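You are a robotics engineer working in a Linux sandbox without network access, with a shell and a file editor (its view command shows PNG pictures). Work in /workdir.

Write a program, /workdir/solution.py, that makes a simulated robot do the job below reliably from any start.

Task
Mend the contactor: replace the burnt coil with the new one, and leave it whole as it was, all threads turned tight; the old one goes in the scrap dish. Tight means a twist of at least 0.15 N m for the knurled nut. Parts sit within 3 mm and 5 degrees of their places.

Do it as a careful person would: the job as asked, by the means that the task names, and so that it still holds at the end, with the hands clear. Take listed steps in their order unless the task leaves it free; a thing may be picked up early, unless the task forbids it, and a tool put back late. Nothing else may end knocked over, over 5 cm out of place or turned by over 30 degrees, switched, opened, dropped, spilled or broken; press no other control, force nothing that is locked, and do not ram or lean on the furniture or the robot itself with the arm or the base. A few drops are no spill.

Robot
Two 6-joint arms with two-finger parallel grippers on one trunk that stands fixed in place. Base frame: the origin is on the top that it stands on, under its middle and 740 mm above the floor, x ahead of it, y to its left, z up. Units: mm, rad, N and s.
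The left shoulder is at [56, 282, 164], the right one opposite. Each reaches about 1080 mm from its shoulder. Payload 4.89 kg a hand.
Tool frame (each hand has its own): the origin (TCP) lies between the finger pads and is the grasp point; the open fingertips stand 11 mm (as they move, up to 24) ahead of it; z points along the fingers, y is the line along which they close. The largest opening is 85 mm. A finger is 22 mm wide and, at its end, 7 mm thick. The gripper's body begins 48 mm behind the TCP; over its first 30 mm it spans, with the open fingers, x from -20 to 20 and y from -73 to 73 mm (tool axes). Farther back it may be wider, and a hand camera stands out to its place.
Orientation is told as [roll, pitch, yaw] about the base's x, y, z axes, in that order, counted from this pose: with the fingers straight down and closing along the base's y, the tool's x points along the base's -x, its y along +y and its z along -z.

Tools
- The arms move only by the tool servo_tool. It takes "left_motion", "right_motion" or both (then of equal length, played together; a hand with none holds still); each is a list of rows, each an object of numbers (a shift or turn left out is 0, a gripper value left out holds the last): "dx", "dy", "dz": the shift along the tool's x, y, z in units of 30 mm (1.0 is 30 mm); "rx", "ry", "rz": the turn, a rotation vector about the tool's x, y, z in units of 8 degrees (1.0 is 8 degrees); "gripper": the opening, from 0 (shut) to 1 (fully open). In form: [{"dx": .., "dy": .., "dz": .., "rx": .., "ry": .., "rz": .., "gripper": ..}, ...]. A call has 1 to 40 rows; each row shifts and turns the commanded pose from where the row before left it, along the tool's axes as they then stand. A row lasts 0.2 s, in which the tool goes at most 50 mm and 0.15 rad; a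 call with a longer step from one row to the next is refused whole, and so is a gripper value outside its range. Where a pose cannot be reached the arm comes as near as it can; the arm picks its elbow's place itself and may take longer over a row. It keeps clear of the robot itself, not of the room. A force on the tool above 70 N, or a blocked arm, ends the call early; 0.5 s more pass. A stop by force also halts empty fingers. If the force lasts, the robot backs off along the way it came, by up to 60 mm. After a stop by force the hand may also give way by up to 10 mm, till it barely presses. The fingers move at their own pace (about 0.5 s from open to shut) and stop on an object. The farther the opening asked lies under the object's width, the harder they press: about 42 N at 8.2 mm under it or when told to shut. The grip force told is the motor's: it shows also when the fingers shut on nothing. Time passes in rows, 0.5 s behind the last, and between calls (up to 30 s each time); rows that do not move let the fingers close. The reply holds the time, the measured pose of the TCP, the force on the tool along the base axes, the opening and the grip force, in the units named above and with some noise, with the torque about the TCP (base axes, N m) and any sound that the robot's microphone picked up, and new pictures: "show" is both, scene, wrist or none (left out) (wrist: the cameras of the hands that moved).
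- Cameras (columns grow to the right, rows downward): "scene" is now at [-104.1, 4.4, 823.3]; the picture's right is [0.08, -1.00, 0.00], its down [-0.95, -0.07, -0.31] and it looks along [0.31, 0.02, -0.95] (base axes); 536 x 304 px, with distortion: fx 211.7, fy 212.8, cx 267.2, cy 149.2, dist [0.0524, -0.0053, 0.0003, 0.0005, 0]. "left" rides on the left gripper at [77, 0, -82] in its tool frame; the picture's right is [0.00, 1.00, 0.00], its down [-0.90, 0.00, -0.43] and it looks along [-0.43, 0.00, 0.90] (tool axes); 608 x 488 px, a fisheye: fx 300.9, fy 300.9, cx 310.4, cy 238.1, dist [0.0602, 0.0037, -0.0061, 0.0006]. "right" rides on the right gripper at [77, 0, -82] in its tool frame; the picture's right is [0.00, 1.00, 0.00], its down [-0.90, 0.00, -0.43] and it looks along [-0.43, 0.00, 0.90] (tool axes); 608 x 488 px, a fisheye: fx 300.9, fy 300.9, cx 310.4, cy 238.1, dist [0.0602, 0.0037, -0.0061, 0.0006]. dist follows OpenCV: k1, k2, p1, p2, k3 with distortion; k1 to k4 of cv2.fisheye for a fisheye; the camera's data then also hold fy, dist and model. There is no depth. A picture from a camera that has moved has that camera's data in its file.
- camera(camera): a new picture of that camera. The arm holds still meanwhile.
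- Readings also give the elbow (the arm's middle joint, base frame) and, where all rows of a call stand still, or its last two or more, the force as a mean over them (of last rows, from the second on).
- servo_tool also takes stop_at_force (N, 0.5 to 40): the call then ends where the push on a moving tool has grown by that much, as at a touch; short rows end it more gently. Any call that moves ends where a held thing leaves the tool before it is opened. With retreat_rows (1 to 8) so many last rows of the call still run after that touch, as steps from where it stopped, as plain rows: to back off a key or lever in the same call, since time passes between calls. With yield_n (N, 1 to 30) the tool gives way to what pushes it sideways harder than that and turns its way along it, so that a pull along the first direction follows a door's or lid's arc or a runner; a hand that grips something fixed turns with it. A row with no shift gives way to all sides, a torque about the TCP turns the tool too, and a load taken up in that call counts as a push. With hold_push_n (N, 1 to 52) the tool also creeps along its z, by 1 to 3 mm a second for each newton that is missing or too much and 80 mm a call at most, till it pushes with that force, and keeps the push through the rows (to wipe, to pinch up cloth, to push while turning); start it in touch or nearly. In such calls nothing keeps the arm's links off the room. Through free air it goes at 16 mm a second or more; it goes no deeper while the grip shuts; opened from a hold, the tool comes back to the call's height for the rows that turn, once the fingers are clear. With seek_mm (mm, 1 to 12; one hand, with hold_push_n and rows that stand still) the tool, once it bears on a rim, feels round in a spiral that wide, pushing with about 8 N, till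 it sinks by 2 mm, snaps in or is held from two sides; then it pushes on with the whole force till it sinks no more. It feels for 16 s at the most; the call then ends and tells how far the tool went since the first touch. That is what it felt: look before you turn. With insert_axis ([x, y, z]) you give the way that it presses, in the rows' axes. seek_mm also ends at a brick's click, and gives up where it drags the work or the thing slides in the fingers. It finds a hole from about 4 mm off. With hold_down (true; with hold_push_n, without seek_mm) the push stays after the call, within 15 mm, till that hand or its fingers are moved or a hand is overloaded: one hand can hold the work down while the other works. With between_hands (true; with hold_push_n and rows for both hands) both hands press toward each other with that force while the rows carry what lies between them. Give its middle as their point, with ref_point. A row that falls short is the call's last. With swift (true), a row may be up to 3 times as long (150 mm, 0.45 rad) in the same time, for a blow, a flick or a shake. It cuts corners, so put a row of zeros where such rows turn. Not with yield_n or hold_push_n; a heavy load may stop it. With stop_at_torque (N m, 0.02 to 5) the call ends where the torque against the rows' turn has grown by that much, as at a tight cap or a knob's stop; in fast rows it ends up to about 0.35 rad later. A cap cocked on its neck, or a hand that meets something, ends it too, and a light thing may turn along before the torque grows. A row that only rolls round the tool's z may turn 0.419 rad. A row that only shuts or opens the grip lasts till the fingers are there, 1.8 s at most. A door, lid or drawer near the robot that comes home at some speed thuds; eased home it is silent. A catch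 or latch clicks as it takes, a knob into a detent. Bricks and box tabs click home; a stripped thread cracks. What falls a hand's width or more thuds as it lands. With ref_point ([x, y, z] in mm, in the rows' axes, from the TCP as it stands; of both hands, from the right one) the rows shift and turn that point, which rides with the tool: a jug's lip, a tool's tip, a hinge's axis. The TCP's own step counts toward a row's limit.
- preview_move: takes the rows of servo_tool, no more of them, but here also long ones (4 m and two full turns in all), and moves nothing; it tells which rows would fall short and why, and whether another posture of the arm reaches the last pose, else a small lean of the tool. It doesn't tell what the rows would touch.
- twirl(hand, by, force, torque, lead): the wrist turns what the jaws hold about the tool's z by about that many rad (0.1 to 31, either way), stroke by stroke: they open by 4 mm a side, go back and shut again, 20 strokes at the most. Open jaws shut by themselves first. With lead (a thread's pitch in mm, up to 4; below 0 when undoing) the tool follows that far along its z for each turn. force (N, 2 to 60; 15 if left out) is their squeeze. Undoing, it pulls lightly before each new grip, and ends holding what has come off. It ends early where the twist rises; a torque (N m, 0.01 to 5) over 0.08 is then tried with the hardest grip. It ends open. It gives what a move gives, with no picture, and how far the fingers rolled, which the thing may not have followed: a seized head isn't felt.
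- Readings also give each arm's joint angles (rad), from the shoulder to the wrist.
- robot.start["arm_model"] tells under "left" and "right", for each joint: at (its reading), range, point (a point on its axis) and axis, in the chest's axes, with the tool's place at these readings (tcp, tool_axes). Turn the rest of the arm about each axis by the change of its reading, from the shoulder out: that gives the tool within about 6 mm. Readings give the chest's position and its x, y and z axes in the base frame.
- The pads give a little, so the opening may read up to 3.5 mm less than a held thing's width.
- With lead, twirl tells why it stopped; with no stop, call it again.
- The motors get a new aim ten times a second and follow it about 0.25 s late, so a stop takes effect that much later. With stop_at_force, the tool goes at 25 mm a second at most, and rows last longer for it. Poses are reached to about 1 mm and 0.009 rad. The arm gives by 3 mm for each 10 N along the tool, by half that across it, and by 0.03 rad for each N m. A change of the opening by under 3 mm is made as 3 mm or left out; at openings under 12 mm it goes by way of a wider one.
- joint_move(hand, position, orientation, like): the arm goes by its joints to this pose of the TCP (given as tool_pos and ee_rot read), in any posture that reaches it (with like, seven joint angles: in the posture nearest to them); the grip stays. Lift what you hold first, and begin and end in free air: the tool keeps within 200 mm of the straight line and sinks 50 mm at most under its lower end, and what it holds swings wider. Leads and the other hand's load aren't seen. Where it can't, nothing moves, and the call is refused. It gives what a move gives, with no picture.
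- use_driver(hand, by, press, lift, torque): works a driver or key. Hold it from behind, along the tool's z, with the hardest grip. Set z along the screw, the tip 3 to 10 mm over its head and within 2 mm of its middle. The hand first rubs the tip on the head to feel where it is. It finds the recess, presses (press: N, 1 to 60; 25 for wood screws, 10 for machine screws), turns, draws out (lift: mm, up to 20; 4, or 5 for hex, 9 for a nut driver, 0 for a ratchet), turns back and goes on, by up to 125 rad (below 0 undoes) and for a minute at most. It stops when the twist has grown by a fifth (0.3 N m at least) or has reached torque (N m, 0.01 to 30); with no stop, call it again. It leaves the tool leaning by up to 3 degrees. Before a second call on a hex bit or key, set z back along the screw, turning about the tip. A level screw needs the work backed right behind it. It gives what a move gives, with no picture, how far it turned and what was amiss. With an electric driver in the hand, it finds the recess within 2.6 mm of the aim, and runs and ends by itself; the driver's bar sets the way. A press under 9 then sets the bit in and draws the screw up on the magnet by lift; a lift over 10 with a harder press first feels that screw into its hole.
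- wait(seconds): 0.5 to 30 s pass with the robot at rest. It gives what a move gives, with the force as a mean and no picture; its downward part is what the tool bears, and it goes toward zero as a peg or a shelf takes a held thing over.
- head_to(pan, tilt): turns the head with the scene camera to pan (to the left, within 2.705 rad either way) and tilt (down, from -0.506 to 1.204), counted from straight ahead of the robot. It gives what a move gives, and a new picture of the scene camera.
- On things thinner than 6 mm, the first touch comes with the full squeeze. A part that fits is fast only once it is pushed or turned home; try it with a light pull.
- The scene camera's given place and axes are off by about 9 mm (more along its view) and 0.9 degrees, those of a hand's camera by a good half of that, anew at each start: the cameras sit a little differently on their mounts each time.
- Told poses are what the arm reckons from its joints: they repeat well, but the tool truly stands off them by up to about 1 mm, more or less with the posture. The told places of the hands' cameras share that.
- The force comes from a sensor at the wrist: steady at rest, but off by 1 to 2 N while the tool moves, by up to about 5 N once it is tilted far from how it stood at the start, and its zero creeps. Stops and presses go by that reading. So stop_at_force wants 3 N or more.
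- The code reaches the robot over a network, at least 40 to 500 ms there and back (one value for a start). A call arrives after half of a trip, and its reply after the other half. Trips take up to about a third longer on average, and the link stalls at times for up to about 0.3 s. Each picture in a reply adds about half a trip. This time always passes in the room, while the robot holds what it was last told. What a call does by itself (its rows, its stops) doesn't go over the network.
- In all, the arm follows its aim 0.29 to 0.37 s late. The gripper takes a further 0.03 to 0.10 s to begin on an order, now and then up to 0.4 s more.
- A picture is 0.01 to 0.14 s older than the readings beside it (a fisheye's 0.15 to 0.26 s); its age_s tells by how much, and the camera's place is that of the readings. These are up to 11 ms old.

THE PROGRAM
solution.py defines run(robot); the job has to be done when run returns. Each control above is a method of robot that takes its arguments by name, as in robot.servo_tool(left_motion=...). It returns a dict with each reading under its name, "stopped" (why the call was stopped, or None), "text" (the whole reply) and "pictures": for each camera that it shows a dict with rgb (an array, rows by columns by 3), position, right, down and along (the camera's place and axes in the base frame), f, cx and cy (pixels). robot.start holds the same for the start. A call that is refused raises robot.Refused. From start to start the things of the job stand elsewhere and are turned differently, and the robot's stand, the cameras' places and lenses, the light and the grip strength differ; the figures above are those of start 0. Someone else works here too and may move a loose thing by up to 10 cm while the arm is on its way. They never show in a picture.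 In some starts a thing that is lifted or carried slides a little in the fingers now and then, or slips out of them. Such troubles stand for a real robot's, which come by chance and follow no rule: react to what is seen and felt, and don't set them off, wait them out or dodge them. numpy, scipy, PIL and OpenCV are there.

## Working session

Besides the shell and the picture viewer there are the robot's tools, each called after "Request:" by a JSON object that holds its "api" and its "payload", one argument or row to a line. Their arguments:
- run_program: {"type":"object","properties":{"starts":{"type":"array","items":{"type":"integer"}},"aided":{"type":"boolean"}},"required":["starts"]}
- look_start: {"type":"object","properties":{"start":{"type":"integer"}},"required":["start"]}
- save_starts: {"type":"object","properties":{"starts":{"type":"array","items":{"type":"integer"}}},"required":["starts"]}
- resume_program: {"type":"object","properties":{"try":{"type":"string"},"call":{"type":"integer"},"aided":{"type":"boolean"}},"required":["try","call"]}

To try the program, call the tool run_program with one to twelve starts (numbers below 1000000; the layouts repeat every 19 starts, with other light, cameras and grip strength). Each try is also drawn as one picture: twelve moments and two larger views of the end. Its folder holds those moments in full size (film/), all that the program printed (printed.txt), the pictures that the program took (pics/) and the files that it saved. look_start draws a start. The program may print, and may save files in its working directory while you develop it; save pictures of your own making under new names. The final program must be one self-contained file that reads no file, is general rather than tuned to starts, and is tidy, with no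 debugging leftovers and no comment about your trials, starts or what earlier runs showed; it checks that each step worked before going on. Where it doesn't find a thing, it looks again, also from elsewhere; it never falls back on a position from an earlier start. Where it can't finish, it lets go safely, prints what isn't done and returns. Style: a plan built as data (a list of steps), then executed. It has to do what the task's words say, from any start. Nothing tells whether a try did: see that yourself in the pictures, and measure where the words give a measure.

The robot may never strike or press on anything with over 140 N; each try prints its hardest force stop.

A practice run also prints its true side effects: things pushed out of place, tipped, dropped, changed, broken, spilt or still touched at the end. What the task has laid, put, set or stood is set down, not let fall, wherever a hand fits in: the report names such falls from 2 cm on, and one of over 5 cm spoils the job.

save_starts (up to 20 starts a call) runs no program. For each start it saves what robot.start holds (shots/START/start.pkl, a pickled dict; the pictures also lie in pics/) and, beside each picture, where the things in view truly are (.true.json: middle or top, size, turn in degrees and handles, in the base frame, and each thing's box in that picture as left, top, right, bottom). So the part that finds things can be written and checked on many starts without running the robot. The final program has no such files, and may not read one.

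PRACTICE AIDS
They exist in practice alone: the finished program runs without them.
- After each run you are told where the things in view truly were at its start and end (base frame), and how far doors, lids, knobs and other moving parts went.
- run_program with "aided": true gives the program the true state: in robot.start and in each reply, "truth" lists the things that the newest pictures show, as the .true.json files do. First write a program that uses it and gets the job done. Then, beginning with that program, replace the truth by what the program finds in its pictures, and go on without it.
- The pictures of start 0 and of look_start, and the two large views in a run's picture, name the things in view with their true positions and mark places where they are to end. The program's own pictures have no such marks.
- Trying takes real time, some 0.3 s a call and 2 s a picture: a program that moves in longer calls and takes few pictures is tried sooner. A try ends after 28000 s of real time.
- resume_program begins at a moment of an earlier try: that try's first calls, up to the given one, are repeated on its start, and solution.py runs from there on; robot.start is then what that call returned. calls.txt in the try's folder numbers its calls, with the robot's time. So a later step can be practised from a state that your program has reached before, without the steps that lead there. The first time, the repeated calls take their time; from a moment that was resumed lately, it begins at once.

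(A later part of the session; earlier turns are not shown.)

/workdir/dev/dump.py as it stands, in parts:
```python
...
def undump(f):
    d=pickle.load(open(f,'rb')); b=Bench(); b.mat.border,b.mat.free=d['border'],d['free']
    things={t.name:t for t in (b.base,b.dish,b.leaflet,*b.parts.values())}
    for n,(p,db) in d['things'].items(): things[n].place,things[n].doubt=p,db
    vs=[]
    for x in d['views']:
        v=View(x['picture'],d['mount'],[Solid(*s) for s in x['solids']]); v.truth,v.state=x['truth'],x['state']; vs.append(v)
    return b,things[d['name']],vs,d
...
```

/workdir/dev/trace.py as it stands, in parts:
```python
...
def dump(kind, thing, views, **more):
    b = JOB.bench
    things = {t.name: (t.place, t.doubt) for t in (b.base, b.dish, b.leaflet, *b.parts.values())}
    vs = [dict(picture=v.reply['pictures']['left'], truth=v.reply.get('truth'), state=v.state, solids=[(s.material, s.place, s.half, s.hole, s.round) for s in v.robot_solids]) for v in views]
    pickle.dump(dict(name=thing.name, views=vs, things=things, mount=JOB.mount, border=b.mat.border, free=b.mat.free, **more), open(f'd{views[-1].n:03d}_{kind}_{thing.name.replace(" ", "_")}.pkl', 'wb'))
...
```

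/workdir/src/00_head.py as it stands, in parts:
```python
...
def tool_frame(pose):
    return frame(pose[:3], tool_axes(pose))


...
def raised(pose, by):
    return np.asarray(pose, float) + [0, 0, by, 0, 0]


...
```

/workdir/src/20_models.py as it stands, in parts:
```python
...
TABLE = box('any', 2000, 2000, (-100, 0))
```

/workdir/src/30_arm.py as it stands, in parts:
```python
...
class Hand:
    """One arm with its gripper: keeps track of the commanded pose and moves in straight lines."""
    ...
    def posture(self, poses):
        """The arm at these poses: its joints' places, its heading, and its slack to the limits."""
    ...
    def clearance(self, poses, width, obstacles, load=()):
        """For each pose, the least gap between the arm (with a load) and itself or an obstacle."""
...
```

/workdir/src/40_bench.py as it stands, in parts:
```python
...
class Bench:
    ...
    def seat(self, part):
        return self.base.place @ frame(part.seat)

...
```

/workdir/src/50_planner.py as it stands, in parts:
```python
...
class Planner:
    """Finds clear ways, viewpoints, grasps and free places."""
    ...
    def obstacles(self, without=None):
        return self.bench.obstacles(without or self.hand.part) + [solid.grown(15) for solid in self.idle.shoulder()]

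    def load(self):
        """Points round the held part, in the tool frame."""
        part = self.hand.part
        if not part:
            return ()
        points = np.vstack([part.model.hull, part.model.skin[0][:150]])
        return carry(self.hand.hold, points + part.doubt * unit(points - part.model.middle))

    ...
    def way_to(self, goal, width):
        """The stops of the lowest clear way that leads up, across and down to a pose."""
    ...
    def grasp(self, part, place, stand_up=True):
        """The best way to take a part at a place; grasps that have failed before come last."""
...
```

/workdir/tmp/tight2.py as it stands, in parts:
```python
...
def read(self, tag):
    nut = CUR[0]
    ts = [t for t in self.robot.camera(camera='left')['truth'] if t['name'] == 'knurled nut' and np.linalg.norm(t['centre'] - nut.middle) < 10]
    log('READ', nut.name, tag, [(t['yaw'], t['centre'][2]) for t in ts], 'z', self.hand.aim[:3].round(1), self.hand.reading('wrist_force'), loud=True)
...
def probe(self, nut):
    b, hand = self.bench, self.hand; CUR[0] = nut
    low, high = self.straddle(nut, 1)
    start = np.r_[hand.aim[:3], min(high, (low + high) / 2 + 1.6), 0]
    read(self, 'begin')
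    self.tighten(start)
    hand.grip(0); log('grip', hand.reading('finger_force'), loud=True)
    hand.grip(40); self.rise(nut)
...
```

```bash
cd /workdir && grep -n "!!" runs/037_start59/log.txt | cut -c1-200 | head -30; cat dev/brief.sh; cat dev/drops.py tmp/cfg.py
```

```text
36: 158.9      !! carry Failure dropped on purpose near nut [203. 112. 167.   2.  -0.]
201: 688.9    !! insert Failure dropped on purpose armature [159.  40. 115.   0.  -0.]
279: 928.3     !! carry Failure dropped on purpose cover [160.  40. 187.   0.  -0.]
341:1082.2       !! way_to Failure there is no clear way to [ 65.2 206.  103.1   0.   -0.8] cover [109. 206.  79.  -0.   1.]
348:1091.8        !! way_to Failure there is no clear way to [122.3 224.6  87.   -0.8   0.8] cover [109. 206.  79.  -0.   1.]
355:1095.0        !! way_to Failure there is no clear way to [122.4 224.6  87.   -0.8   0.8] cover [109. 206.  79.  -0.   1.]
362:1098.3        !! way_to Failure there is no clear way to [122.4 224.6  87.   -0.8   0.8] cover [109. 206.  79.  -0.   1.]
369:1101.5        !! way_to Failure there is no clear way to [122.4 224.6  87.   -0.8   0.8] cover [109. 206.  79.  -0.   1.]
376:1104.8        !! way_to Failure there is no clear way to [122.4 224.6  87.   -0.8   0.8] cover [109. 206.  79.  -0.   1.]
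383:1108.2        !! way_to Failure there is no clear way to [122.4 224.6  87.   -0.8   0.8] cover [109. 206.  79.  -0.   1.]
390:1111.5        !! way_to Failure there is no clear way to [122.4 224.6  87.   -0.8   0.8] cover [109. 206.  79.  -0.   1.]
397:1114.8        !! way_to Failure there is no clear way to [122.4 224.6  87.   -0.8   0.8] cover [109. 206.  79.  -0.   1.]
398:1114.8   !! do Failure there is no clear way to [122.4 224.6  87.   -0.8   0.8] cover [109. 206.  79.  -0.   1.]
406:1118.2        !! way_to Failure there is no clear way to [122.4 224.6  87.   -0.8   0.8] cover [109. 206.  79.  -0.   1.]
#!/bin/bash
# usage: brief.sh run from to
awk -v a=${2:-0} -v b=${3:-99999} '$1+0>=a && $1+0<=b' runs/$1/log.txt | grep -Ev 'way_to|viewpoint|  held |carry f|release|  lift$|stroke_range|out of reach|set_down' | sed -E 's/\[<<run_path>[^]]*\]//; s/; the commanded pose is now the measured one//; s/stopped in row . \(left hand\): //; s/ \([0-9.]+s\)$//; s/ +/ /g; s/\[\[ ?1\. 0\. 0\.\].*\]\] ->/->/' | awk '/ scan /{print substr($0,1,190); next} {print substr($0,1,200)}'

# ======== dev drops: lets a part go at a random moment over the contactor or the dish
DROP = dict(rng=None, left={})
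_play = Hand.play
def play(self, rows, **options):
    if DROP['rng'] is None:
        DROP['rng'] = np.random.default_rng(int(self.robot.start['pictures']['left']['rgb'].sum()) + SEED)
        keys = [(n, ph) for n in PARTS for ph in (0, 1) if (n, ph) not in (('new coil', 0), ('burnt coil', 1))]
        for i in DROP['rng'].permutation(len(keys))[:COUNT]: DROP['left'][keys[i]] = 1
    rng = DROP['rng']
    if self.part and JOB and not JOB.bench.base.doubt and rows and 'gripper' not in rows[0]:
        key = (self.part.name, DROP.get('phase', 0))
        if DROP['left'].get(key):
            start = self.pose
            goal = self.aim
            near = lambda p: np.hypot(*(p[:2] - JOB.bench.base.place[:2, 3])) < 85 or np.hypot(*(p[:2] - JOB.bench.dish.place[:2, 3])) < 75
            k = int(rng.integers(len(rows))) + 1
            share = k / len(rows)
            if near(start + share * (goal - start)) and rng.random() < (0.5 if len(rows) > 5 else 0.25):
                DROP['left'][key] = 0
                w = self.width
                some = [dict(r) for r in rows[:k + 3]] + [{}, {}]
                some[k - 1]['gripper'] = min((w + 6) / FULL_OPEN, 1)
                _play(self, some); self.reply = self.robot.servo_tool(left_motion=[{'dz': -1.0}, {'gripper': 0.0}] if rng.random() < 2 else [])
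                log('DROPPED', key, self.pose.round(), loud=True)
                raise Failure('dropped on purpose')
    return _play(self, rows, **options)
Hand.play = play
_do = Job.do
def do(self, step):
    if step.action is Job.fit or 'new coil' == step.part: DROP['phase'] = 1
    return _do(self, step)
Job.do = do
SEED, COUNT, PARTS = 2, 3, ['near nut', 'far nut', 'cover', 'armature', 'burnt coil', 'new coil']
```

```bash
cd /workdir && cat dev/trace.py; cat tmp/g.py; cat dev/mkresume.py; cat dev/dump.py
```

```text
# ======== dev trace
import pickle, time, traceback, functools
np.set_printoptions(suppress=True, linewidth=200, precision=2)
LOG = open('log.txt', 'w'); JOB = None; DEPTH = [0]; SPOT = [0]; NV = [0]; TRUTH = [None]
SAVE = globals().get('SAVE', 'trouble')
def log(*a, loud=False):
    t = JOB.hand.reply['time_s'] if JOB else 0
    print(f'{t:6.1f} ' + ' ' * DEPTH[0], *a, file=LOG, flush=True)
    if loud: print(t, ' '.join(map(str, a))[:130 if 'Traceback' not in str(a[0]) else 3000])
def brief(x):
    if isinstance(x, Thing): return x.name
    if isinstance(x, Step): return x.words
    if isinstance(x, Grasp): return f'Grasp({x.pose} open {x.opening:.0f} w {x.width:.0f} swing {x.swing:.2f} {x.straight})'
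    if isinstance(x, Sighting): return f'S({brief(x.place)} c{x.colours:.2f} e{x.edges:.2f})'
    if isinstance(x, View): return f'v{x.n}'
    if isinstance(x, np.ndarray) and x.shape == (4, 4): return f'P({x[:3, 3].round(1)} yaw {np.degrees(yaw_of(x)):.0f} tilt {np.degrees(tilt_of(x)):.0f})'
    if isinstance(x, (list, tuple)): return '[' + ' '.join(brief(y) for y in x[:5]) + ']'
    if isinstance(x, float): return f'{x:.2f}'
    if callable(x): return 'f'
    return str(x).replace('\n', '')[:70]
def traced(cls, name, enter=True):
    f = getattr(cls, name)
    @functools.wraps(f)
    def g(self, *a, **k):
        if enter: log(name, *map(brief, a))
        DEPTH[0] += 1; t0 = time.process_time(); SPOT[0] += name == 'free_spot'
        try: r = f(self, *a, **k)
        except Exception as e:
            if not hasattr(e, 'told') and not (name == 'grasp' and SPOT[0]):
                e.told = 1; log('!!', name, type(e).__name__, re.sub(r'stopped in row.*?: |; the comm.*', '', str(e))[:150], JOB.hand.part.name if JOB.hand.part else '', JOB.hand.pose.round(), loud='purpose' not in str(e))
                if not isinstance(e, Failure): log(traceback.format_exc(), loud=True)
            raise
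        finally: DEPTH[0] -= 1; SPOT[0] -= name == 'free_spot'
        if not enter and not (name == 'grasp' and SPOT[0]): log(name, *map(brief, a), '->', brief(r), f'({time.process_time() - t0:.1f}s)')
        return r
    setattr(cls, name, g)
TN = {'near nut': 'knurled nut', 'far nut': 'knurled nut', 'cover': 'contactor cover', 'leaflet': 'contactor leaflet'}
def true_of(thing):
    ts = [t for t in TRUTH[0] or [] if t['name'] == TN.get(thing.name, thing.name)]
    if not ts or thing.place is None: return ''
    t = min(ts, key=lambda t: np.linalg.norm(t['centre'] - thing.middle))
    return f"err {(thing.middle - t['centre']).round(1)} true tilt {t['tilt']} yaw {t['yaw'] + 90}"
_init = Job.__init__
def init(self, robot):
    global JOB
    _init(self, robot); JOB = self
    cam = robot.camera
    def camera(**k):
        r = cam(**k); TRUTH[0] = r.get('truth'); self.last = r; return r
    def twirl(**k):
        r = robot.twirl(**k); log('twirl', r['stopped'], '|', r['text'][-200:].replace('\n', ' ')); return r
    def servo_tool(**k):
        r = robot.servo_tool(**k)
        for key in r:
            if 'sound' in key and r[key]: log('SOUND', r[key])
        return r
    self.robot = self.hand.robot = type('R', (), {'camera': staticmethod(camera), 'twirl': staticmethod(twirl), 'servo_tool': staticmethod(servo_tool), '__getattr__': lambda s, n: getattr(robot, n)})()
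Job.__init__ = init
_look = Job.look
def look(self):
    v = _look(self); NV[0] += 1; v.n = NV[0]; v.reply = self.last
    v.state = {k: x for k, x in self.hand.reply.items() if k not in ('pictures', 'truth')}
    return v
Job.look = look
def dump(kind, thing, views, **more):
    b = JOB.bench
    things = {t.name: (t.place, t.doubt) for t in (b.base, b.dish, b.leaflet, *b.parts.values())}
    vs = [dict(picture=v.reply['pictures']['left'], truth=v.reply.get('truth'), state=v.state, solids=[(s.material, s.place, s.half, s.hole, s.round) for s in v.robot_solids]) for v in views]
    pickle.dump(dict(name=thing.name, views=vs, things=things, mount=JOB.mount, border=b.mat.border, free=b.mat.free, **more), open(f'd{views[-1].n:03d}_{kind}_{thing.name.replace(" ", "_")}.pkl', 'wb'))
_accept = Bench.accept
def accept(self, thing, views, s, expected=False):
    r = _accept(self, thing, views, s, expected)
    log('accept' if r else 'REJECT', thing.name, brief(views), brief(s), expected, true_of(thing if r else replace(thing, place=s.place)), loud=False)
    return r
Bench.accept = accept
for _n in ('examine', 'scan', 'locate'):
    def _mk(n):
        f = getattr(Bench, n)
        def g(self, thing, views, *a, **k):
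            if n == 'examine' or (n == 'scan' and len(a) > 2) or SAVE == 'all': dump(n, thing, views, args=a[:2])
            before = thing.place, thing.doubt
            r = f(self, thing, views, *a, **k)
            if n == 'locate' and not r and SAVE != 'all':
                after = thing.place, thing.doubt; thing.place, thing.doubt = before; dump(n, thing, views); thing.place, thing.doubt = after
            return r
        setattr(Bench, n, g)
    _mk(_n)
_held = Bench.measure_held
def held(self, part, view, axes):
    before = part.place; sights = []; _s = self.sight
    self.sight = lambda *a, **k: (sights.append(_s(*a, **k)) or sights[-1])
    r = _held(self, part, view, axes); del self.sight
    h = np.linalg.inv(JOB.hand.place) @ part.place; d = shift_between(part.model, before, part.place)
    log('held' if r and d < 2 else 'SLID' if r else 'UNSEEN', part.name, brief(view), h[:3, 3].round(1), f'tilt {np.degrees(tilt_of(part.place)):.1f}', *[f'c{s[0].colours:.2f} e{s[0].edges:.2f}' for s in sights], 'w', JOB.hand.width, true_of(part), loud=not r or d >= 6)
    if not r or SAVE == 'all':
        after, part.place = part.place, before; dump('held', part, [view], axes=axes); part.place = after
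    return r
Bench.measure_held = held
for _n in ('do', 'take', 'lift', 'carry', 'set_down', 'put_aside', 'insert', 'straddle', 'spin', 'recover', 'ease_out', 'examine', 'release', 'give_up'): traced(Job, _n)
for _n in ('way_to', 'grasp', 'free_spot', 'viewpoint', 'dish_spot', 'push_way', 'stroke_range'): traced(Planner, _n, False)
traced(Bench, 'scan', False); traced(Bench, 'sight_freely', False); traced(Hand, 'lower', False)
_reaches = Hand.reaches
def reaches(self, stops, leading=0):
    r = _reaches(self, stops, leading)
    if not r: log('out of reach', brief(stops[leading:]))
    return r
Hand.reaches = reaches
_run = run
def run(robot):
    _run(robot); log('end', 'cpu', round(time.process_time()), 'views', NV[0], 'mount', JOB.mount, loud=True)
exec(open('/workdir/dev/dump.py').read())
import time
class R:
    start=dict(pickle.load(open('/workdir/runs/019_start1/probe.pkl','rb'))[1]); Refused=KeyError
    def preview_move(self,**k): return {'text':''}
b,th,vs,d=undump('runs/035_start104/d009_examine_armature.pkl')
r=R(); r.start.update(vs[0].state)
hand,idle=Hand(r,'left'),Hand(r,'right'); pl=Planner(hand,idle,b)
base=Planner.PITCHES
def lying(part,x,y,yaw,axis,tilt):
    ax=turn(yaw)@Rotation.from_euler(axis,tilt,degrees=True).as_matrix()
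    return part.model.laid(frame([x,y,0],ax),0)
for pitches in (base,(0,0.15,-0.15)+base[1:]):
    Planner.PITCHES=pitches; t=time.time()
    for x,y in ((104,-151),(330,-40),(250,250)):
        out=[]
        for tilt in (63,68,71,74,78):
            row=''
            for yaw in np.arange(8)*PI/4:
                try: g=pl.grasp(th,lying(th,x,y,yaw,'x',tilt)); row+='S' if g.swing else '.'
                except Failure: row+='x'
            out.append(f'{tilt}:{row}')
        print(x,y,*out)
    print(time.time()-t)
Planner.PITCHES=base
part=replace(th,place=lying(th,104,-151,PI/2,'x',71)); obst=pl.obstacles(th); around=obst+[s for s in part.model.at(part.place) if s.half.min()>.5]
for m,g in sorted(pl.grasp_options(part),key=lambda p:-p[0]):
    if g.swing and g.opening>60 and abs(g.pose[4])<.6:
        shut=gripper_points(round(g.width)); sw=tool_frame([0,0,0,0,g.pose[4]+g.swing])@g.hold
        print(round(m),g.pose,round(g.swing,2),'floor',round(g.pose[2]+lowest(shut,g.pose[4]),1),'fall',round(carry(sw,part.model.hull)[:,2].min()-lowest(shut,g.pose[4]+g.swing),1),'gap',hand.clearance(g.pose,g.opening,around).round(1))
# usage: mkresume.py dump.pkl first_step_words  -> tmp/resume.py
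import sys,pickle,zlib,base64
d=pickle.load(open(sys.argv[1],'rb'))
start=pickle.load(open('/workdir/runs/019_start1/probe.pkl','rb'))[1]
s=dict(things={k:(None if p is None else p.tolist(),float(db)) for k,(p,db) in d['things'].items()},mount=d['mount'].tolist(),border=d['border'].tolist(),free=d['free'].tobytes(),name=d['name'],arm=start['arm_model'])
open('/workdir/tmp/resume.py','w').write(f'''
import zlib, base64
ST = pickle.loads(zlib.decompress(base64.b64decode({base64.b64encode(zlib.compress(pickle.dumps(s)))!r})))
_init2 = Job.__init__
def init2(self, robot):
    robot.start.setdefault('arm_model', ST['arm'])
    _init2(self, robot); b = self.bench
    for t in (b.base, b.dish, b.leaflet, *b.parts.values()):
        p, t.doubt = ST['things'][t.name]; t.place = None if p is None else np.array(p)
    b.parts[ST['name']].doubt = np.inf; b.parts[ST['name']].mishap = True
    self.mount[:] = ST['mount']; b.mat.border = np.array(ST['border']); b.mat.free = np.frombuffer(ST['free'], bool).reshape(240, 300).copy()
    self.hand.reset()
Job.__init__ = init2
PLAN = PLAN[[s.words for s in PLAN].index({sys.argv[2]!r}):]
''')
exec(open('/workdir/dev/lib.py').read())
for _f in ['30_arm','40_bench','50_planner']:
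    exec(compile(open(f'/workdir/src/{_f}.py').read(),_f,'exec'))
np.set_printoptions(suppress=True, linewidth=200, precision=2)
TN = {'near nut': 'knurled nut', 'far nut': 'knurled nut', 'cover': 'contactor cover', 'leaflet': 'contactor leaflet'}
def undump(f):
    d=pickle.load(open(f,'rb')); b=Bench(); b.mat.border,b.mat.free=d['border'],d['free']
    things={t.name:t for t in (b.base,b.dish,b.leaflet,*b.parts.values())}
    for n,(p,db) in d['things'].items(): things[n].place,things[n].doubt=p,db
    vs=[]
    for x in d['views']:
        v=View(x['picture'],d['mount'],[Solid(*s) for s in x['solids']]); v.truth,v.state=x['truth'],x['state']; vs.append(v)
    return b,things[d['name']],vs,d
def truth_of(th,vs,near=None):
    ts=[t for v in vs for t in v.truth or [] if t['name']==TN.get(th.name,th.name)]
    return min(ts,key=lambda t:np.linalg.norm(t['centre']-(th.middle if near is None else near))) if ts else None
def P(x): return f'P({x[:3, 3].round(1)} yaw {np.degrees(yaw_of(x)):.0f} tilt {np.degrees(tilt_of(x)):.0f})'
def full(v,g=.7): return (255*(v.rgb/255)**g).astype(np.uint8)[::-1,::-1].copy()
```

```bash
cd /workdir && sed -n 279,350p runs/037_start59/log.txt | cut -c1-210; ls runs/037_start59
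```

```text
 928.3     !! carry Failure dropped on purpose cover [160.  40. 187.   0.  -0.]
 928.3   recover cover
 931.8   viewpoint cover -> [121.17 -25.63 272.39   1.05   0.  ] (0.3s)
 931.8   way_to [121.17 -25.63 272.39   1.05   0.  ] 85.00 -> [[160.5   40.4  272.39   0.     0.  ] [121.17 -25.63 272.39   1.05   0.  ]] (0.0s)
 936.7   scan cover [v95] [156.01  54.34   0.  ] 260 [[1. 0. 0.] [0. 1. 0.] [0. 0. 1.]] -> [S(P([-29.4 301.7  40.1] yaw -45 tilt 90) c1.29 e0.03) S(P([-52.  292.8  40.1] yaw -111 tilt 90) c1.02 e0.04) S(P([-17.
 936.7   examine cover P([-29.4 301.7  40.1] yaw -45 tilt 90) P([159.6  41.    0.1] yaw -0 tilt 0)
 936.7    viewpoint cover [] -> [-51.26 291.93 186.54   1.57   0.  ] (0.2s)
 936.7    way_to [-51.26 291.93 186.54   1.57   0.  ] 85.00 -> [[-51.26 291.93 272.39   1.57   0.  ] [-51.26 291.93 186.54   1.57   0.  ]] (0.0s)
 945.0    viewpoint cover [[-51.26 291.93 186.54   1.57   0.  ]] -> [-118.28  323.71  174.13    0.     -0.25] (0.2s)
 945.0    way_to [-118.28  323.71  174.13    0.     -0.25] 85.00 -> [[-118.28  323.71  186.54    0.     -0.25] [-118.28  323.71  174.13    0.     -0.25]] (0.0s)
 951.3    viewpoint cover [[-51.26 291.93 186.54   1.57   0.  ] [-118.28  323.71  174.13    0.     -0.25]] -> [-51.26 303.35 188.56  -1.57   0.35] (0.1s)
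 951.3     out of reach [[-118.28  323.71  188.56    0.     -0.25] [-118.28  323.71  188.56   -1.57    0.35] [-51.26 303.35 188.56  -1.57   0.35]]
 951.3    way_to [-51.26 303.35 188.56  -1.57   0.35] 85.00 -> [[-118.28  323.71  188.56    0.     -0.25] [-266.96  437.63  188.56   -0.93    0.12] [-99.17 317.98 188.56  -1.39   0.19] [-51.26 303.35 188.56  -1
 958.9    sight_freely cover [<<run_path>.Evidence object at 0x7f981945e5d0> <<run_path>.Evidence object at 0x7f981945e250> <<run_path>.Evidence object at 0x7f981945dc50>] [-51.26 323.71  40.1 ] -> S(P([ 24.4 3
 958.9    REJECT cover [v96 v97 v98] S(P([ 40.9 405.3   0. ] yaw 1 tilt 0) c0.00 e0.00) False err [-49.1 198.3   0. ] true tilt 180 yaw 177.0
 958.9   examine cover P([112.8 179.5  40.1] yaw -39 tilt 90) P([159.6  41.    0.1] yaw -0 tilt 0)
 958.9    viewpoint cover [] -> [ 72.84 226.56 186.54  -1.05   0.  ] (0.2s)
 958.9     out of reach [[ 72.84 226.56 188.56  -1.57   0.35] [ 72.84 226.56 188.56  -1.05   0.  ] [ 72.84 226.56 186.54  -1.05   0.  ]]
 958.9    way_to [ 72.84 226.56 186.54  -1.05   0.  ] 85.00 -> [[-27.   261.69 188.56  -1.27   0.07] [ 72.84 226.56 188.56  -1.05   0.  ] [ 72.84 226.56 186.54  -1.05   0.  ]] (0.0s)
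 976.1    viewpoint cover [[ 72.84 226.56 186.54  -1.05   0.  ]] -> [ 72.84 171.52 186.54   1.05   0.  ] (0.2s)
 976.1    way_to [ 72.84 171.52 186.54   1.05   0.  ] 85.00 -> [[ 72.84 171.52 186.54   1.05   0.  ]] (0.0s)
 982.5    viewpoint cover [[ 72.84 226.56 186.54  -1.05   0.  ] [ 72.84 171.52 186.54   1.05   0.  ]] -> [120.51 199.04 186.54  -3.14   0.  ] (0.2s)
 982.5    way_to [120.51 199.04 186.54  -3.14   0.  ] 85.00 -> [[120.51 199.04 186.54  -3.14   0.  ]] (0.0s)
 991.9    sight_freely cover [<<run_path>.Evidence object at 0x7f981945c4d0> <<run_path>.Evidence object at 0x7f981945c250> <<run_path>.Evidence object at 0x7f981945e250>] [ 88.73 199.04  40.1 ] -> S(P([ 89.1 2
 991.9    accept cover [v99 v100 v101] S(P([ 89.2 207.1  62.2] yaw 177 tilt 180) c1.14 e0.38) False err [-1.   0.1  0.2] true tilt 180 yaw 177.0
 991.9   viewpoint armature -> [226.31  40.23 239.41  -3.14   0.  ] (0.3s)
 991.9   way_to [226.31  40.23 239.41  -3.14   0.  ] 85.00 -> [[120.51 199.04 239.41  -3.14   0.  ] [226.31  40.23 239.41  -3.14   0.  ]] (0.0s)
1012.8   scan armature [v102] [154.68  31.1    0.  ] 260 [[1. 0. 0.] [0. 1. 0.] [0. 0. 1.]] -> [S(P([151.   41.2  25. ] yaw -0 tilt 0) c0.41 e0.19) S(P([150.8  41.4  25. ] yaw -179 tilt 0) c0.39 e0.20) S(P([151
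1012.8   examine armature P([151.   41.2  25. ] yaw -0 tilt 0) P([158.8  40.2   0. ] yaw -1 tilt 0)
1012.8    viewpoint armature [] -> [154.02  41.24 128.96  -3.14   0.  ] (0.2s)
1012.8    way_to [154.02  41.24 128.96  -3.14   0.  ] 85.00 -> [[154.02  41.24 239.41  -3.14   0.  ] [154.02  41.24 128.96  -3.14   0.  ]] (0.0s)
1022.2    viewpoint armature [[154.02  41.24 128.96  -3.14   0.  ]] -> [151.04  65.39 125.55  -1.57  -0.25] (0.3s)
1022.2    way_to [151.04  65.39 125.55  -1.57  -0.25] 85.00 -> [[151.04  65.39 128.96  -1.57  -0.25] [151.04  65.39 125.55  -1.57  -0.25]] (0.0s)
1028.6    viewpoint armature [[154.02  41.24 128.96  -3.14   0.  ] [151.04  65.39 125.55  -1.57  -0.25]] -> [148.06  41.24 128.96  -0.     0.  ] (0.3s)
1028.6    way_to [148.06  41.24 128.96  -0.     0.  ] 85.00 -> [[151.04  65.39 128.96  -1.57  -0.25] [148.06  41.24 128.96  -0.     0.  ]] (0.0s)
1034.9    sight_freely armature [<<run_path>.Evidence object at 0x7f981945d8d0> <<run_path>.Evidence object at 0x7f981945e050> <<run_path>.Evidence object at 0x7f981945e7d0>] [151.04  41.24  43.  ] -> S(P([159.
1034.9    accept armature [v103 v104 v105] S(P([159.3  40.5  38. ] yaw 1 tilt 0) c0.50 e0.24) False err [-0.7 -0.5 -0. ] true tilt 0 yaw 1.0
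1034.9   take cover
1034.9     out of reach [[103.72 206.41  46.99  -0.05   0.75]]
1034.9     out of reach [[103.72 206.41  46.99  -3.19  -0.75]]
1034.9     out of reach [[ 99.33 206.61  51.08  -0.05   0.75]]
1034.9    grasp cover P([ 89.2 207.1  62.2] yaw -3 tilt 180) True -> Grasp([108.11 206.2   42.9   -0.05   0.75] open 72 w 56 swing -1.57 False) (0.2s)
1034.9    way_to [108.11 206.2  100.01  -0.05   0.75] 84.80 -> [[108.11 206.2  128.96  -0.05   0.75] [108.11 206.2  100.01  -0.05   0.75]] (0.0s)
1068.3    accept cover [v106] S(P([ 90.1 206.9  62.2] yaw -2 tilt 180) c1.02 e0.28) True err [0.  0.  0.2] true tilt 180 yaw 177.0
1077.5    lower 42.90 42.90 -> -0.10 (0.0s)
1079.6    lift
1082.2   put_aside -1.57
1082.2      out of reach [[ 91.65 206.    56.13   0.     0.75]]
1082.2      out of reach [[ 91.65 206.    56.13  -3.14  -0.75]]
1082.2      out of reach [[ 96.04 206.    52.04   0.     0.75]]
1082.2      out of reach [[ 88.22 206.    58.74  -3.14  -0.55]]
1082.2      out of reach [[ 87.26 206.    60.22   0.     0.75]]
1082.2      out of reach [[ 96.04 206.    52.04  -3.14  -0.75]]
1082.2      out of reach [[ 91.65 206.    55.88   0.     0.75]]
1082.2      out of reach [[ 91.65 206.    55.88  -3.14  -0.75]]
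1082.2      out of reach [[ 88.22 206.    58.49  -3.14  -0.55]]
1082.2      out of reach [[ 96.04 206.    51.79   0.     0.75]]
1082.2      out of reach [[ 87.26 206.    59.97   0.     0.75]]
1082.2      out of reach [[ 96.04 206.    51.79  -3.14  -0.75]]
1082.2    free_spot cover P([27.   0.  -1.2] yaw -180 tilt 43) -0.82 [109.   206.    78.93] -> [ 65.18 205.98  59.14   0.    -0.82] (0.9s)
1082.2    set_down [ 65.18 205.98  59.14   0.    -0.82]
1082.2     carry f
1082.2       !! way_to Failure there is no clear way to [ 65.2 206.  103.1   0.   -0.8] cover [109. 206.  79.  -0.   1.]
1082.2   recover cover
1091.8    lift
1091.8    put_aside
1091.8     free_spot cover P([27.   0.  -1.2] yaw -180 tilt 43) 0.75 [108.8 206.1  79.1] -> [122.3  224.57  42.96  -0.79   0.75] (0.5s)
1091.8     set_down [122.3  224.57  42.96  -0.79   0.75]
1091.8      carry f
1091.8        !! way_to Failure there is no clear way to [122.3 224.6  87.   -0.8   0.8] cover [109. 206.  79.  -0.   1.]
1091.8   recover cover
1095.0    lift
calls.txt
d012_scan_near_nut.pkl
d015_examine_near_nut.pkl
d019_scan_near_nut.pkl
d022_examine_near_nut.pkl
d067_scan_armature.pkl
d070_examine_armature.pkl
d079_scan_new_coil.pkl
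d082_examine_new_coil.pkl
d095_scan_cover.pkl
d098_examine_cover.pkl
d101_examine_cover.pkl
d102_scan_armature.pkl
d105_examine_armature.pkl
film
film.png
log.txt
pics
printed.txt
solution.py
```

View /workdir/runs/037_start59/film.png

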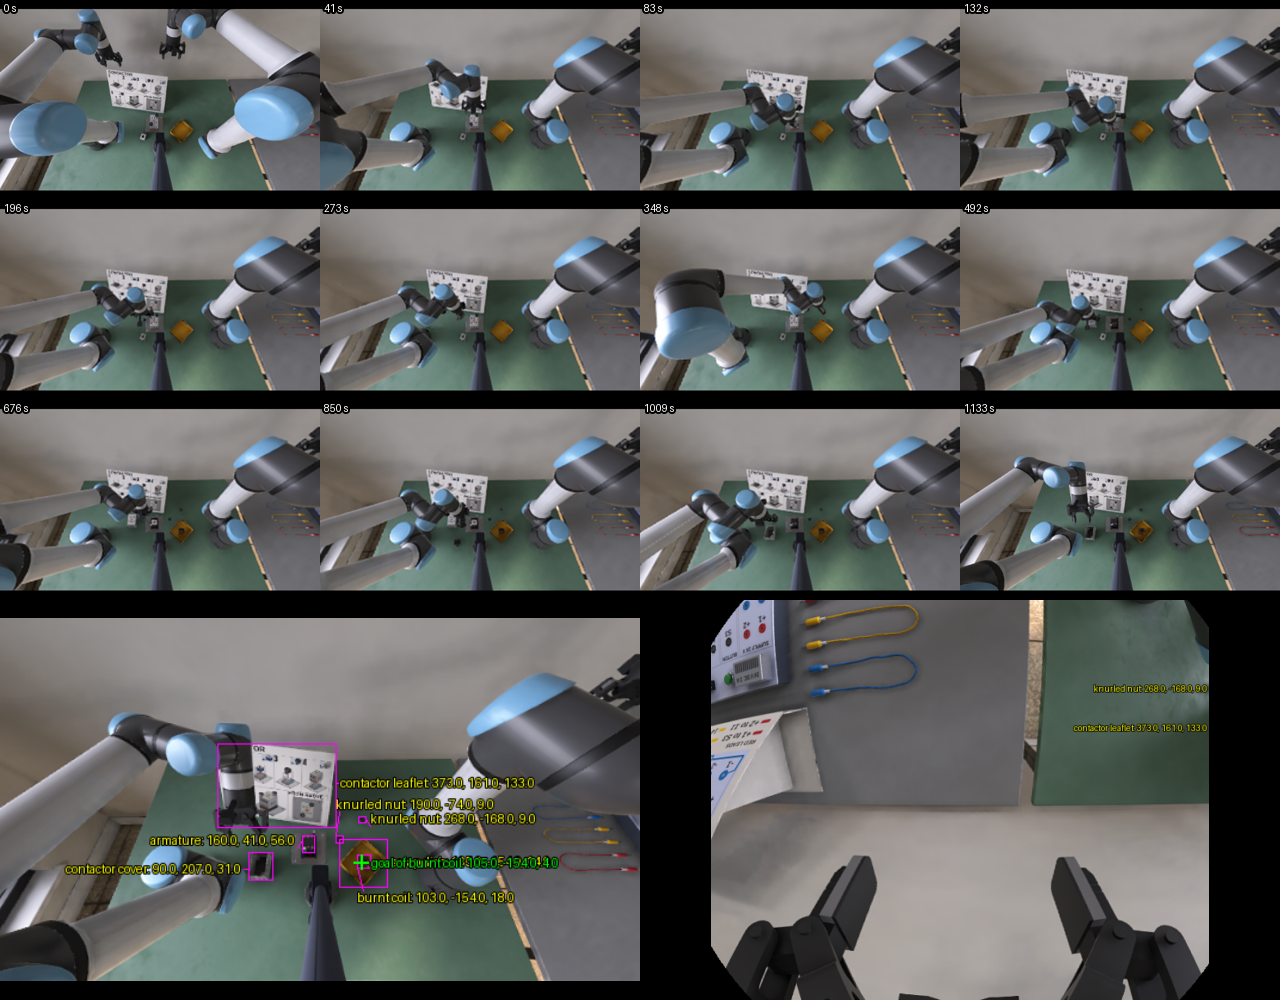

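```bash
cd /workdir && cat > tmp/w.py <<'E'
exec(open('/workdir/dev/dump.py').read())
import time
class R:
    start=dict(pickle.load(open('/workdir/runs/019_start1/probe.pkl','rb'))[1]); Refused=KeyError
    def preview_move(self,**k): return {'text':''}
b,th,vs,d=undump('runs/037_start59/d105_examine_armature.pkl')
r=R(); r.start.update(vs[0].state)
hand,idle=Hand(r,'left'),Hand(r,'right'); pl=Planner(hand,idle,b)
print(hand.hub, hand.length)
th.place=b.seat(th); th.doubt=0
c=b.parts['cover']
g=pl.grasp(c,c.place); print(g.pose,g.swing)
pose=np.array([108.11,206.2,42.9,-0.05,0.75])
hand.part=c; hand.hold=np.linalg.inv(tool_frame(pose))@c.place; c.doubt=8
hand.aim=raised(pose,36)
obs=pl.obstacles()+[TABLE]
for rise in (-36,0,8,15,30,45,60,85,120,170,240):
    p=raised(hand.aim,rise)
    print(rise,hand.clearance(p,56,obs,pl.load()),hand.clearance(p,56,obs),hand.clearance(p,56,[]),hand.posture(p)['slack'], hand.clearance(np.r_[122.3,224.6,p[2],-.8,.75],56,obs,pl.load()))
for goal in ([122.3,224.6,87,-.8,.75],[65.2,206,103.1,0,-.82]):
    try: print(pl.way_to(goal,56))
    except Failure as e: print(e)
E
OMP_NUM_THREADS=1 python tmp/w.py
```

```text
[ 60.  420.  163.8] 242.0839110721735
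[103.72 206.41  46.99  -0.05   0.75] -1.574909600726519
-36 [-7.82] [20.35] [30.] [241.79] [-7.82]
0 [7.03] [30.] [30.] [220.74] [28.18]
8 [1.03] [30.] [30.] [216.72] [30.]
15 [-3.89] [30.] [30.] [213.39] [30.]
30 [-12.99] [30.] [30.] [206.81] [30.]
45 [-19.31] [27.36] [27.36] [200.98] [30.]
60 [-21.81] [21.24] [21.24] [195.84] [30.]
85 [-18.91] [15.92] [15.92] [188.68] [30.]
120 [-9.52] [20.09] [20.09] [181.29] [30.]
170 [6.7] [30.] [30.] [175.16] [30.]
240 [30.] [30.] [30.] [173.46] [30.]
there is no clear way to [122.3 224.6  87.   -0.8   0.8]
there is no clear way to [ 65.2 206.  103.1   0.   -0.8]
```

```bash
cd /workdir && grep -n "DROPPED\|!!" runs/037_start56/log.txt | cut -c1-160 | head -20; ls runs/037_start56 | head -50 | tr '\n' ' '; grep -n "scrap dish" runs/037_start56/log.txt | cut -c1-200 | head
```

```text
137: 383.2     DROPPED ('new coil', 1) [210. 139. 129.  -0.  -0.]
138: 383.2     !! carry Failure dropped on purpose new coil [210. 139. 129.  -0.  -0.]
207: 553.1     DROPPED ('armature', 1) [165.  69. 134.   0.  -0.]
208: 553.1     !! carry Failure dropped on purpose armature [165.  69. 134.   0.  -0.]
829:2807.3   !! do Failure the armature is not to be seen  [240.  41. 380.   1.  -0.]
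calls.txt d048_scan_new_coil.pkl d051_examine_new_coil.pkl d053_scan_new_coil.pkl d056_examine_new_coil.pkl d068_scan_armature.pkl d071_examine_armature.pkl d072_scan_new_coil.pkl d075_examine_new_coil.pkl d077_scan_armature.pkl d080_examine_armature.pkl d082_scan_armature.pkl d085_examine_armature.pkl d087_scan_armature.pkl d090_examine_armature.pkl d091_scan_armature.pkl d094_examine_armature.pkl d095_scan_armature.pkl d098_examine_armature.pkl d099_scan_armature.pkl d102_examine_armature.pkl d103_scan_armature.pkl d104_scan_armature.pkl d107_examine_armature.pkl d108_scan_armature.pkl d109_scan_armature.pkl d110_scan_armature.pkl d113_examine_armature.pkl d114_scan_armature.pkl d117_examine_armature.pkl d118_scan_armature.pkl d121_examine_armature.pkl d122_scan_armature.pkl d123_scan_armature.pkl d126_examine_armature.pkl d127_scan_armature.pkl d128_scan_armature.pkl d129_scan_armature.pkl d132_examine_armature.pkl d133_scan_armature.pkl d136_examine_armature.pkl d137_scan_armature.pkl d140_examine_armature.pkl d141_scan_armature.pkl d142_scan_armature.pkl d145_examine_armature.pkl d146_scan_armature.pkl d147_scan_armature.pkl d148_scan_armature.pkl d151_examine_armature.pkl 16:  44.8   scan scrap dish [v1 v2] [250.   0.] 350 -> [S(P([183.1 -65.    0. ] yaw 116 tilt 0) c1.55 e0.27) S(P([183.1 -65.    0. ] yaw 116 tilt 0) c1.55 e0.26) S(P([183.1 -65.    0. ] yaw 116 tilt 0
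110: 337.5   scan scrap dish [v39] [183.08 -64.99  14.  ] 120 -> [S(P([183.4 -64.6   0. ] yaw -64 tilt 0) c1.04 e0.22) S(P([183.4 -64.6   0. ] yaw -64 tilt 0) c1.04 e0.22) S(P([183.4 -64.6   0. ] yaw 
111: 337.5   accept scrap dish [v39] S(P([183.4 -64.6   0. ] yaw -64 tilt 0) c1.04 e0.22) True err [-0.6  0.4  0. ] true tilt 0 yaw 26.0
```

View /workdir/runs/037_start56/film.png

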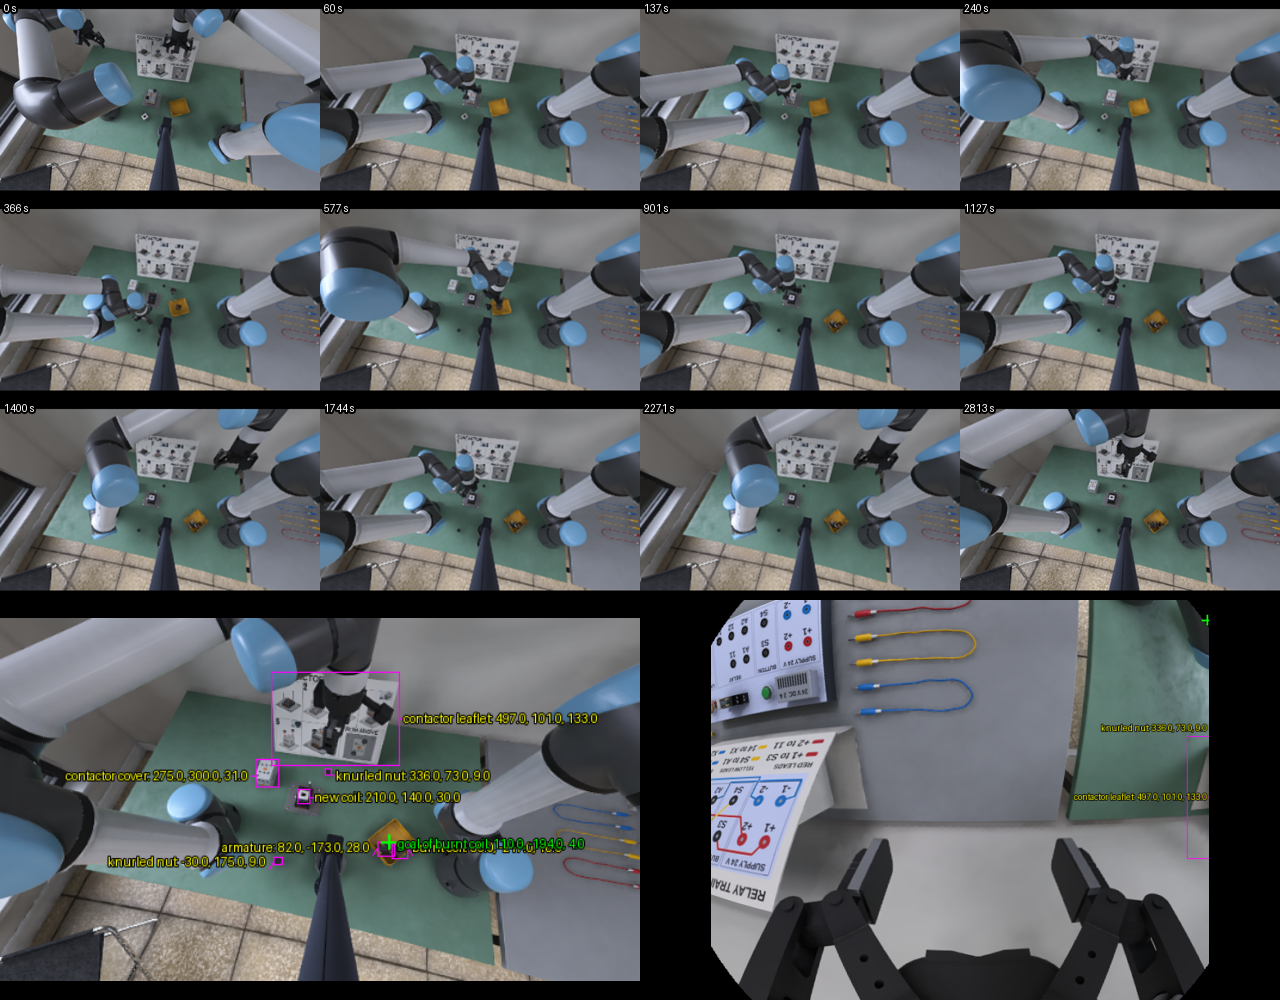

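```bash
cd /workdir && sed -n 207,275p runs/037_start56/log.txt | grep -v viewpoint | cut -c1-230
```

```text
 553.1     DROPPED ('armature', 1) [165.  69. 134.   0.  -0.]
 553.1     !! carry Failure dropped on purpose armature [165.  69. 134.   0.  -0.]
 553.1   recover armature
 556.0   way_to [ 97.77  69.67 239.76   0.     0.  ] 85.00 -> [[165.2   69.1  239.76   0.     0.  ] [ 97.77  69.67 239.76   0.     0.  ]] (0.0s)
 558.7   scan armature [v68] [172.03  67.68   0.  ] 260 [[1. 0. 0.] [0. 1. 0.] [0. 0. 1.]] -> [S(P([171.9  13.7   0. ] yaw 43 tilt 0) c0.66 e0.15) S(P([163.7  26.8  19.9] yaw 20 tilt 90) c0.67 e0.14) S(P([171.5  11.7   0. ] yaw 29
 558.7   examine armature P([171.9  13.7   0. ] yaw 43 tilt 0) P([165.5  69.7   0.4] yaw 0 tilt 1)
 558.7    way_to [168.94  13.71 103.96   0.     0.  ] 85.20 -> [[168.94  13.71 239.76   0.     0.  ] [168.94  13.71 103.96   0.     0.  ]] (0.0s)
 566.7    way_to [173.41  16.29 103.96  -2.09   0.  ] 85.20 -> [[173.41  16.29 103.96  -2.09   0.  ]] (0.0s)
 571.8    way_to [192.84   1.63 100.55  -3.67  -0.25] 85.20 -> [[192.84   1.63 103.96  -3.67  -0.25] [192.84   1.63 100.55  -3.67  -0.25]] (0.0s)
 576.6    sight_freely armature [<<run_path>.Evidence object at 0x7f62041a11d0> <<run_path>.Evidence object at 0x7f62041a1ad0> <<run_path>.Evidence object at 0x7f621bd851d0>] [171.92  13.71  18.  ] -> S(P([158.8  21.1  38.8] yaw 3
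 576.6    accept armature [v69 v70 v71] S(P([158.8  21.1  38.8] yaw 38 tilt 134) c0.77 e0.25) False err [-0.3 -0.1 -0.7] true tilt 132 yaw 218.0
 576.6   way_to [198.59 146.99 242.09  -3.67   0.35] 85.20 -> [[192.84   1.63 242.09  -3.67  -0.25] [198.59 146.99 242.09  -3.67   0.35]] (0.0s)
 608.2   scan new coil [v72] [209.66 143.83   0.  ] 260 [[1. 0. 0.] [0. 1. 0.] [0. 0. 1.]] -> [S(P([208.9 141.4  11. ] yaw -180 tilt 0) c0.91 e0.48) S(P([209.  141.2  11. ] yaw -0 tilt 0) c0.89 e0.48) S(P([210.3 140.4  29. ] yaw 1
 608.2   examine new coil P([208.9 141.4  11. ] yaw -180 tilt 0) P([209.7 140.6   0. ] yaw 0 tilt 0)
 608.2    way_to [210.62 141.39 108.21  -3.14   0.  ] 85.20 -> [[210.62 141.39 242.09  -3.14   0.  ] [210.62 141.39 108.21  -3.14   0.  ]] (0.0s)
 617.4    way_to [208.11 142.84 108.21  -1.05   0.  ] 85.20 -> [[137.   167.69 108.21  -2.63   0.  ] [208.11 142.84 108.21  -1.05   0.  ]] (0.1s)
 623.0    way_to [198.43 123.19 148.84   1.05   0.  ] 85.20 -> [[208.11 142.84 148.84  -1.05   0.  ] [198.43 123.19 148.84   1.05   0.  ]] (0.0s)
 628.5    sight_freely new coil [<<run_path>.Evidence object at 0x7f62041a10d0> <<run_path>.Evidence object at 0x7f62041a1e50> <<run_path>.Evidence object at 0x7f621bd85cd0>] [208.95 141.39  25.  ] -> S(P([209.7 140.3  16.1] yaw -
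 628.5    accept new coil [v73 v74 v75] S(P([209.7 140.3  16. ] yaw -0 tilt 0) c0.81 e0.35) False err [-0.3  0.3  0. ] true tilt 0 yaw 0.0
 628.5   take armature
 628.5    grasp armature P([158.8  21.1  38.8] yaw 38 tilt 134) True -> Grasp([172.33   9.96  35.66  -2.47  -0.55] open 61 w 40 swing 1.58 False) (1.5s)
 628.5    way_to [172.33   9.96  84.66  -2.47  -0.55] 85.20 -> [[172.33   9.96 148.84  -2.47  -0.55] [172.33   9.96  84.66  -2.47  -0.55]] (0.0s)
 655.9    accept armature [v76] S(P([158.6  21.4  38.8] yaw 38 tilt 134) c0.82 e0.23) True err [-0.6  0.2 -0.7] true tilt 132 yaw 218.0
 663.0    lower 35.66 35.66 -> 0.44 (0.0s)
 664.2    lift
 665.9   put_aside 1.58
 665.9    free_spot armature P([-9.5  4.4 -8.5] yaw -0 tilt 31) 1.03 [171.93  10.15  59.88] -> [  36.74 -150.89   27.76   -2.36    1.03] (2.2s)
 665.9    set_down [  36.74 -150.89   27.76   -2.36    1.03]
 665.9     carry f
 665.9      way_to [  36.74 -150.89   71.76   -2.36    1.03] 39.30 -> [[171.93  10.15  71.76  -2.48  -0.55] [  82.55 -214.56   71.76   -2.43    0.01] [  36.74 -150.89   71.76   -2.36    1.03]] (0.5s)
 680.2     lower 27.76 23.13 -> 45.04 (0.0s)
 680.2     release
 683.3   way_to [ 102.86 -116.18  245.41   -2.62    0.  ] 85.00 -> [[  36.74 -150.89  245.41   -2.36    1.03] [ 102.86 -116.18  245.41   -2.62    0.  ]] (0.0s)
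 687.4   scan armature [v77] [  34.27 -152.73    0.  ] 260 [[1. 0. 0.] [0. 1. 0.] [0. 0. 1.]] -> [S(P([ 41.6 -67.1  24. ] yaw 89 tilt 90) c0.59 e0.11) S(P([ 47.  -90.1  -0. ] yaw 126 tilt 0) c0.57 e0.10) S(P([ 21.9 -69.6  19.9] ya
 687.4   examine armature P([ 41.6 -67.1  24. ] yaw 89 tilt 90) P([  31.7 -162.6   24. ] yaw -37 tilt 90)
 687.4    way_to [  28.04 -108.24  105.77   -2.09    0.35] 85.20 -> [[  28.04 -108.24  245.41   -2.09    0.35] [  28.04 -108.24  105.77   -2.09    0.35]] (0.0s)
 695.7    way_to [ 62.3  -97.22 106.55  -3.67  -0.25] 85.20 -> [[  28.04 -108.24  106.55   -2.09    0.35] [  32.83 -180.81  106.55   -2.46    0.25] [ 62.3  -97.22 106.55  -3.67  -0.25]] (0.1s)
 701.0    way_to [  41.38 -109.3   106.55    1.57   -0.25] 85.20 -> [[ 62.3  -97.22 121.55  -3.67  -0.25] [  52.66 -201.43  121.55    1.48   -0.  ] [  41.38 -109.3   121.55    1.57   -0.25] [  41.38 -109.3   106.55    1.57   -0.25
 713.1    sight_freely armature [<<run_path>.Evidence object at 0x7f62041543d0> <<run_path>.Evidence object at 0x7f6204154fd0> <<run_path>.Evidence object at 0x7f621bd856d0>] [ 41.38 -85.14  24.  ] -> S(P([ 25.7 -77.8  10.9] yaw -
 713.1    accept armature [v78 v79 v80] S(P([ 25.7 -77.8  10.9] yaw -127 tilt 68) c0.39 e0.17) False err [-1.   1.1 -0.4] true tilt 71 yaw 53.0
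 713.1   take armature
 713.1    grasp armature P([ 25.7 -77.8  10.9] yaw -127 tilt 68) True -> Grasp([ 43.17 -91.13  26.22  -0.65   0.55] open 64 w 48 swing -1.19 False) (0.2s)
 713.1    way_to [ 43.17 -91.13  82.49  -0.65   0.55] 85.20 -> [[  41.38 -109.3   121.55    1.57   -0.25] [ 195.37 -115.7   121.55   -0.45   -0.24] [ 43.17 -91.13 121.55  -0.65   0.55] [ 43.17 -91.13  82.49  -0.65   0.55]] (0.1s)
 736.6    accept armature [v81] S(P([ 25.1 -77.2  10.9] yaw -126 tilt 68) c0.71 e0.16) True err [-1.5  1.8 -0.4] true tilt 71 yaw 53.0
 743.9    lower 26.22 26.22 -> 0.18 (0.0s)
 745.7    lift
 747.9   put_aside -1.19
 747.9    free_spot armature P([10.7 -0.  24.5] yaw -90 tilt 143) -0.64 [ 42.71 -90.22  60.99] -> [  54.46 -126.44   26.07    0.78   -0.64] (1.2s)
 747.9    set_down [  54.46 -126.44   26.07    0.78   -0.64]
 747.9     carry f
 747.9      way_to [  54.46 -126.44   70.07    0.78   -0.64] 49.20 -> [[ 42.71 -90.22  70.07  -0.64   0.55] [  95.01 -189.11   70.07    0.65    0.  ] [  54.46 -126.44   70.07    0.78   -0.64]] (0.4s)
 760.5     lower 26.07 25.53 -> 26.63 (0.0s)
 760.5     release
 763.5   way_to [  -0.22 -156.62  239.41    0.52    0.  ] 85.00 -> [[  54.46 -126.44  239.41    0.78   -0.64] [  -0.22 -156.62  239.41    0.52    0.  ]] (0.0s)
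 767.0   scan armature [v82] [  64.93 -121.3     0.  ] 260 [[1. 0. 0.] [0. 1. 0.] [0. 0. 1.]] -> [S(P([ 65.9 -63.2  19.9] yaw 25 tilt 90) c0.73 e0.16) S(P([ 65.9 -63.3  19.9] yaw 23 tilt 90) c0.73 e0.16) S(P([ 83.6 -98.3  19.9] ya
 767.0   examine armature P([ 65.9 -63.2  19.9] yaw 25 tilt 90) P([  58.2 -122.9    0. ] yaw -45 tilt 0)
```

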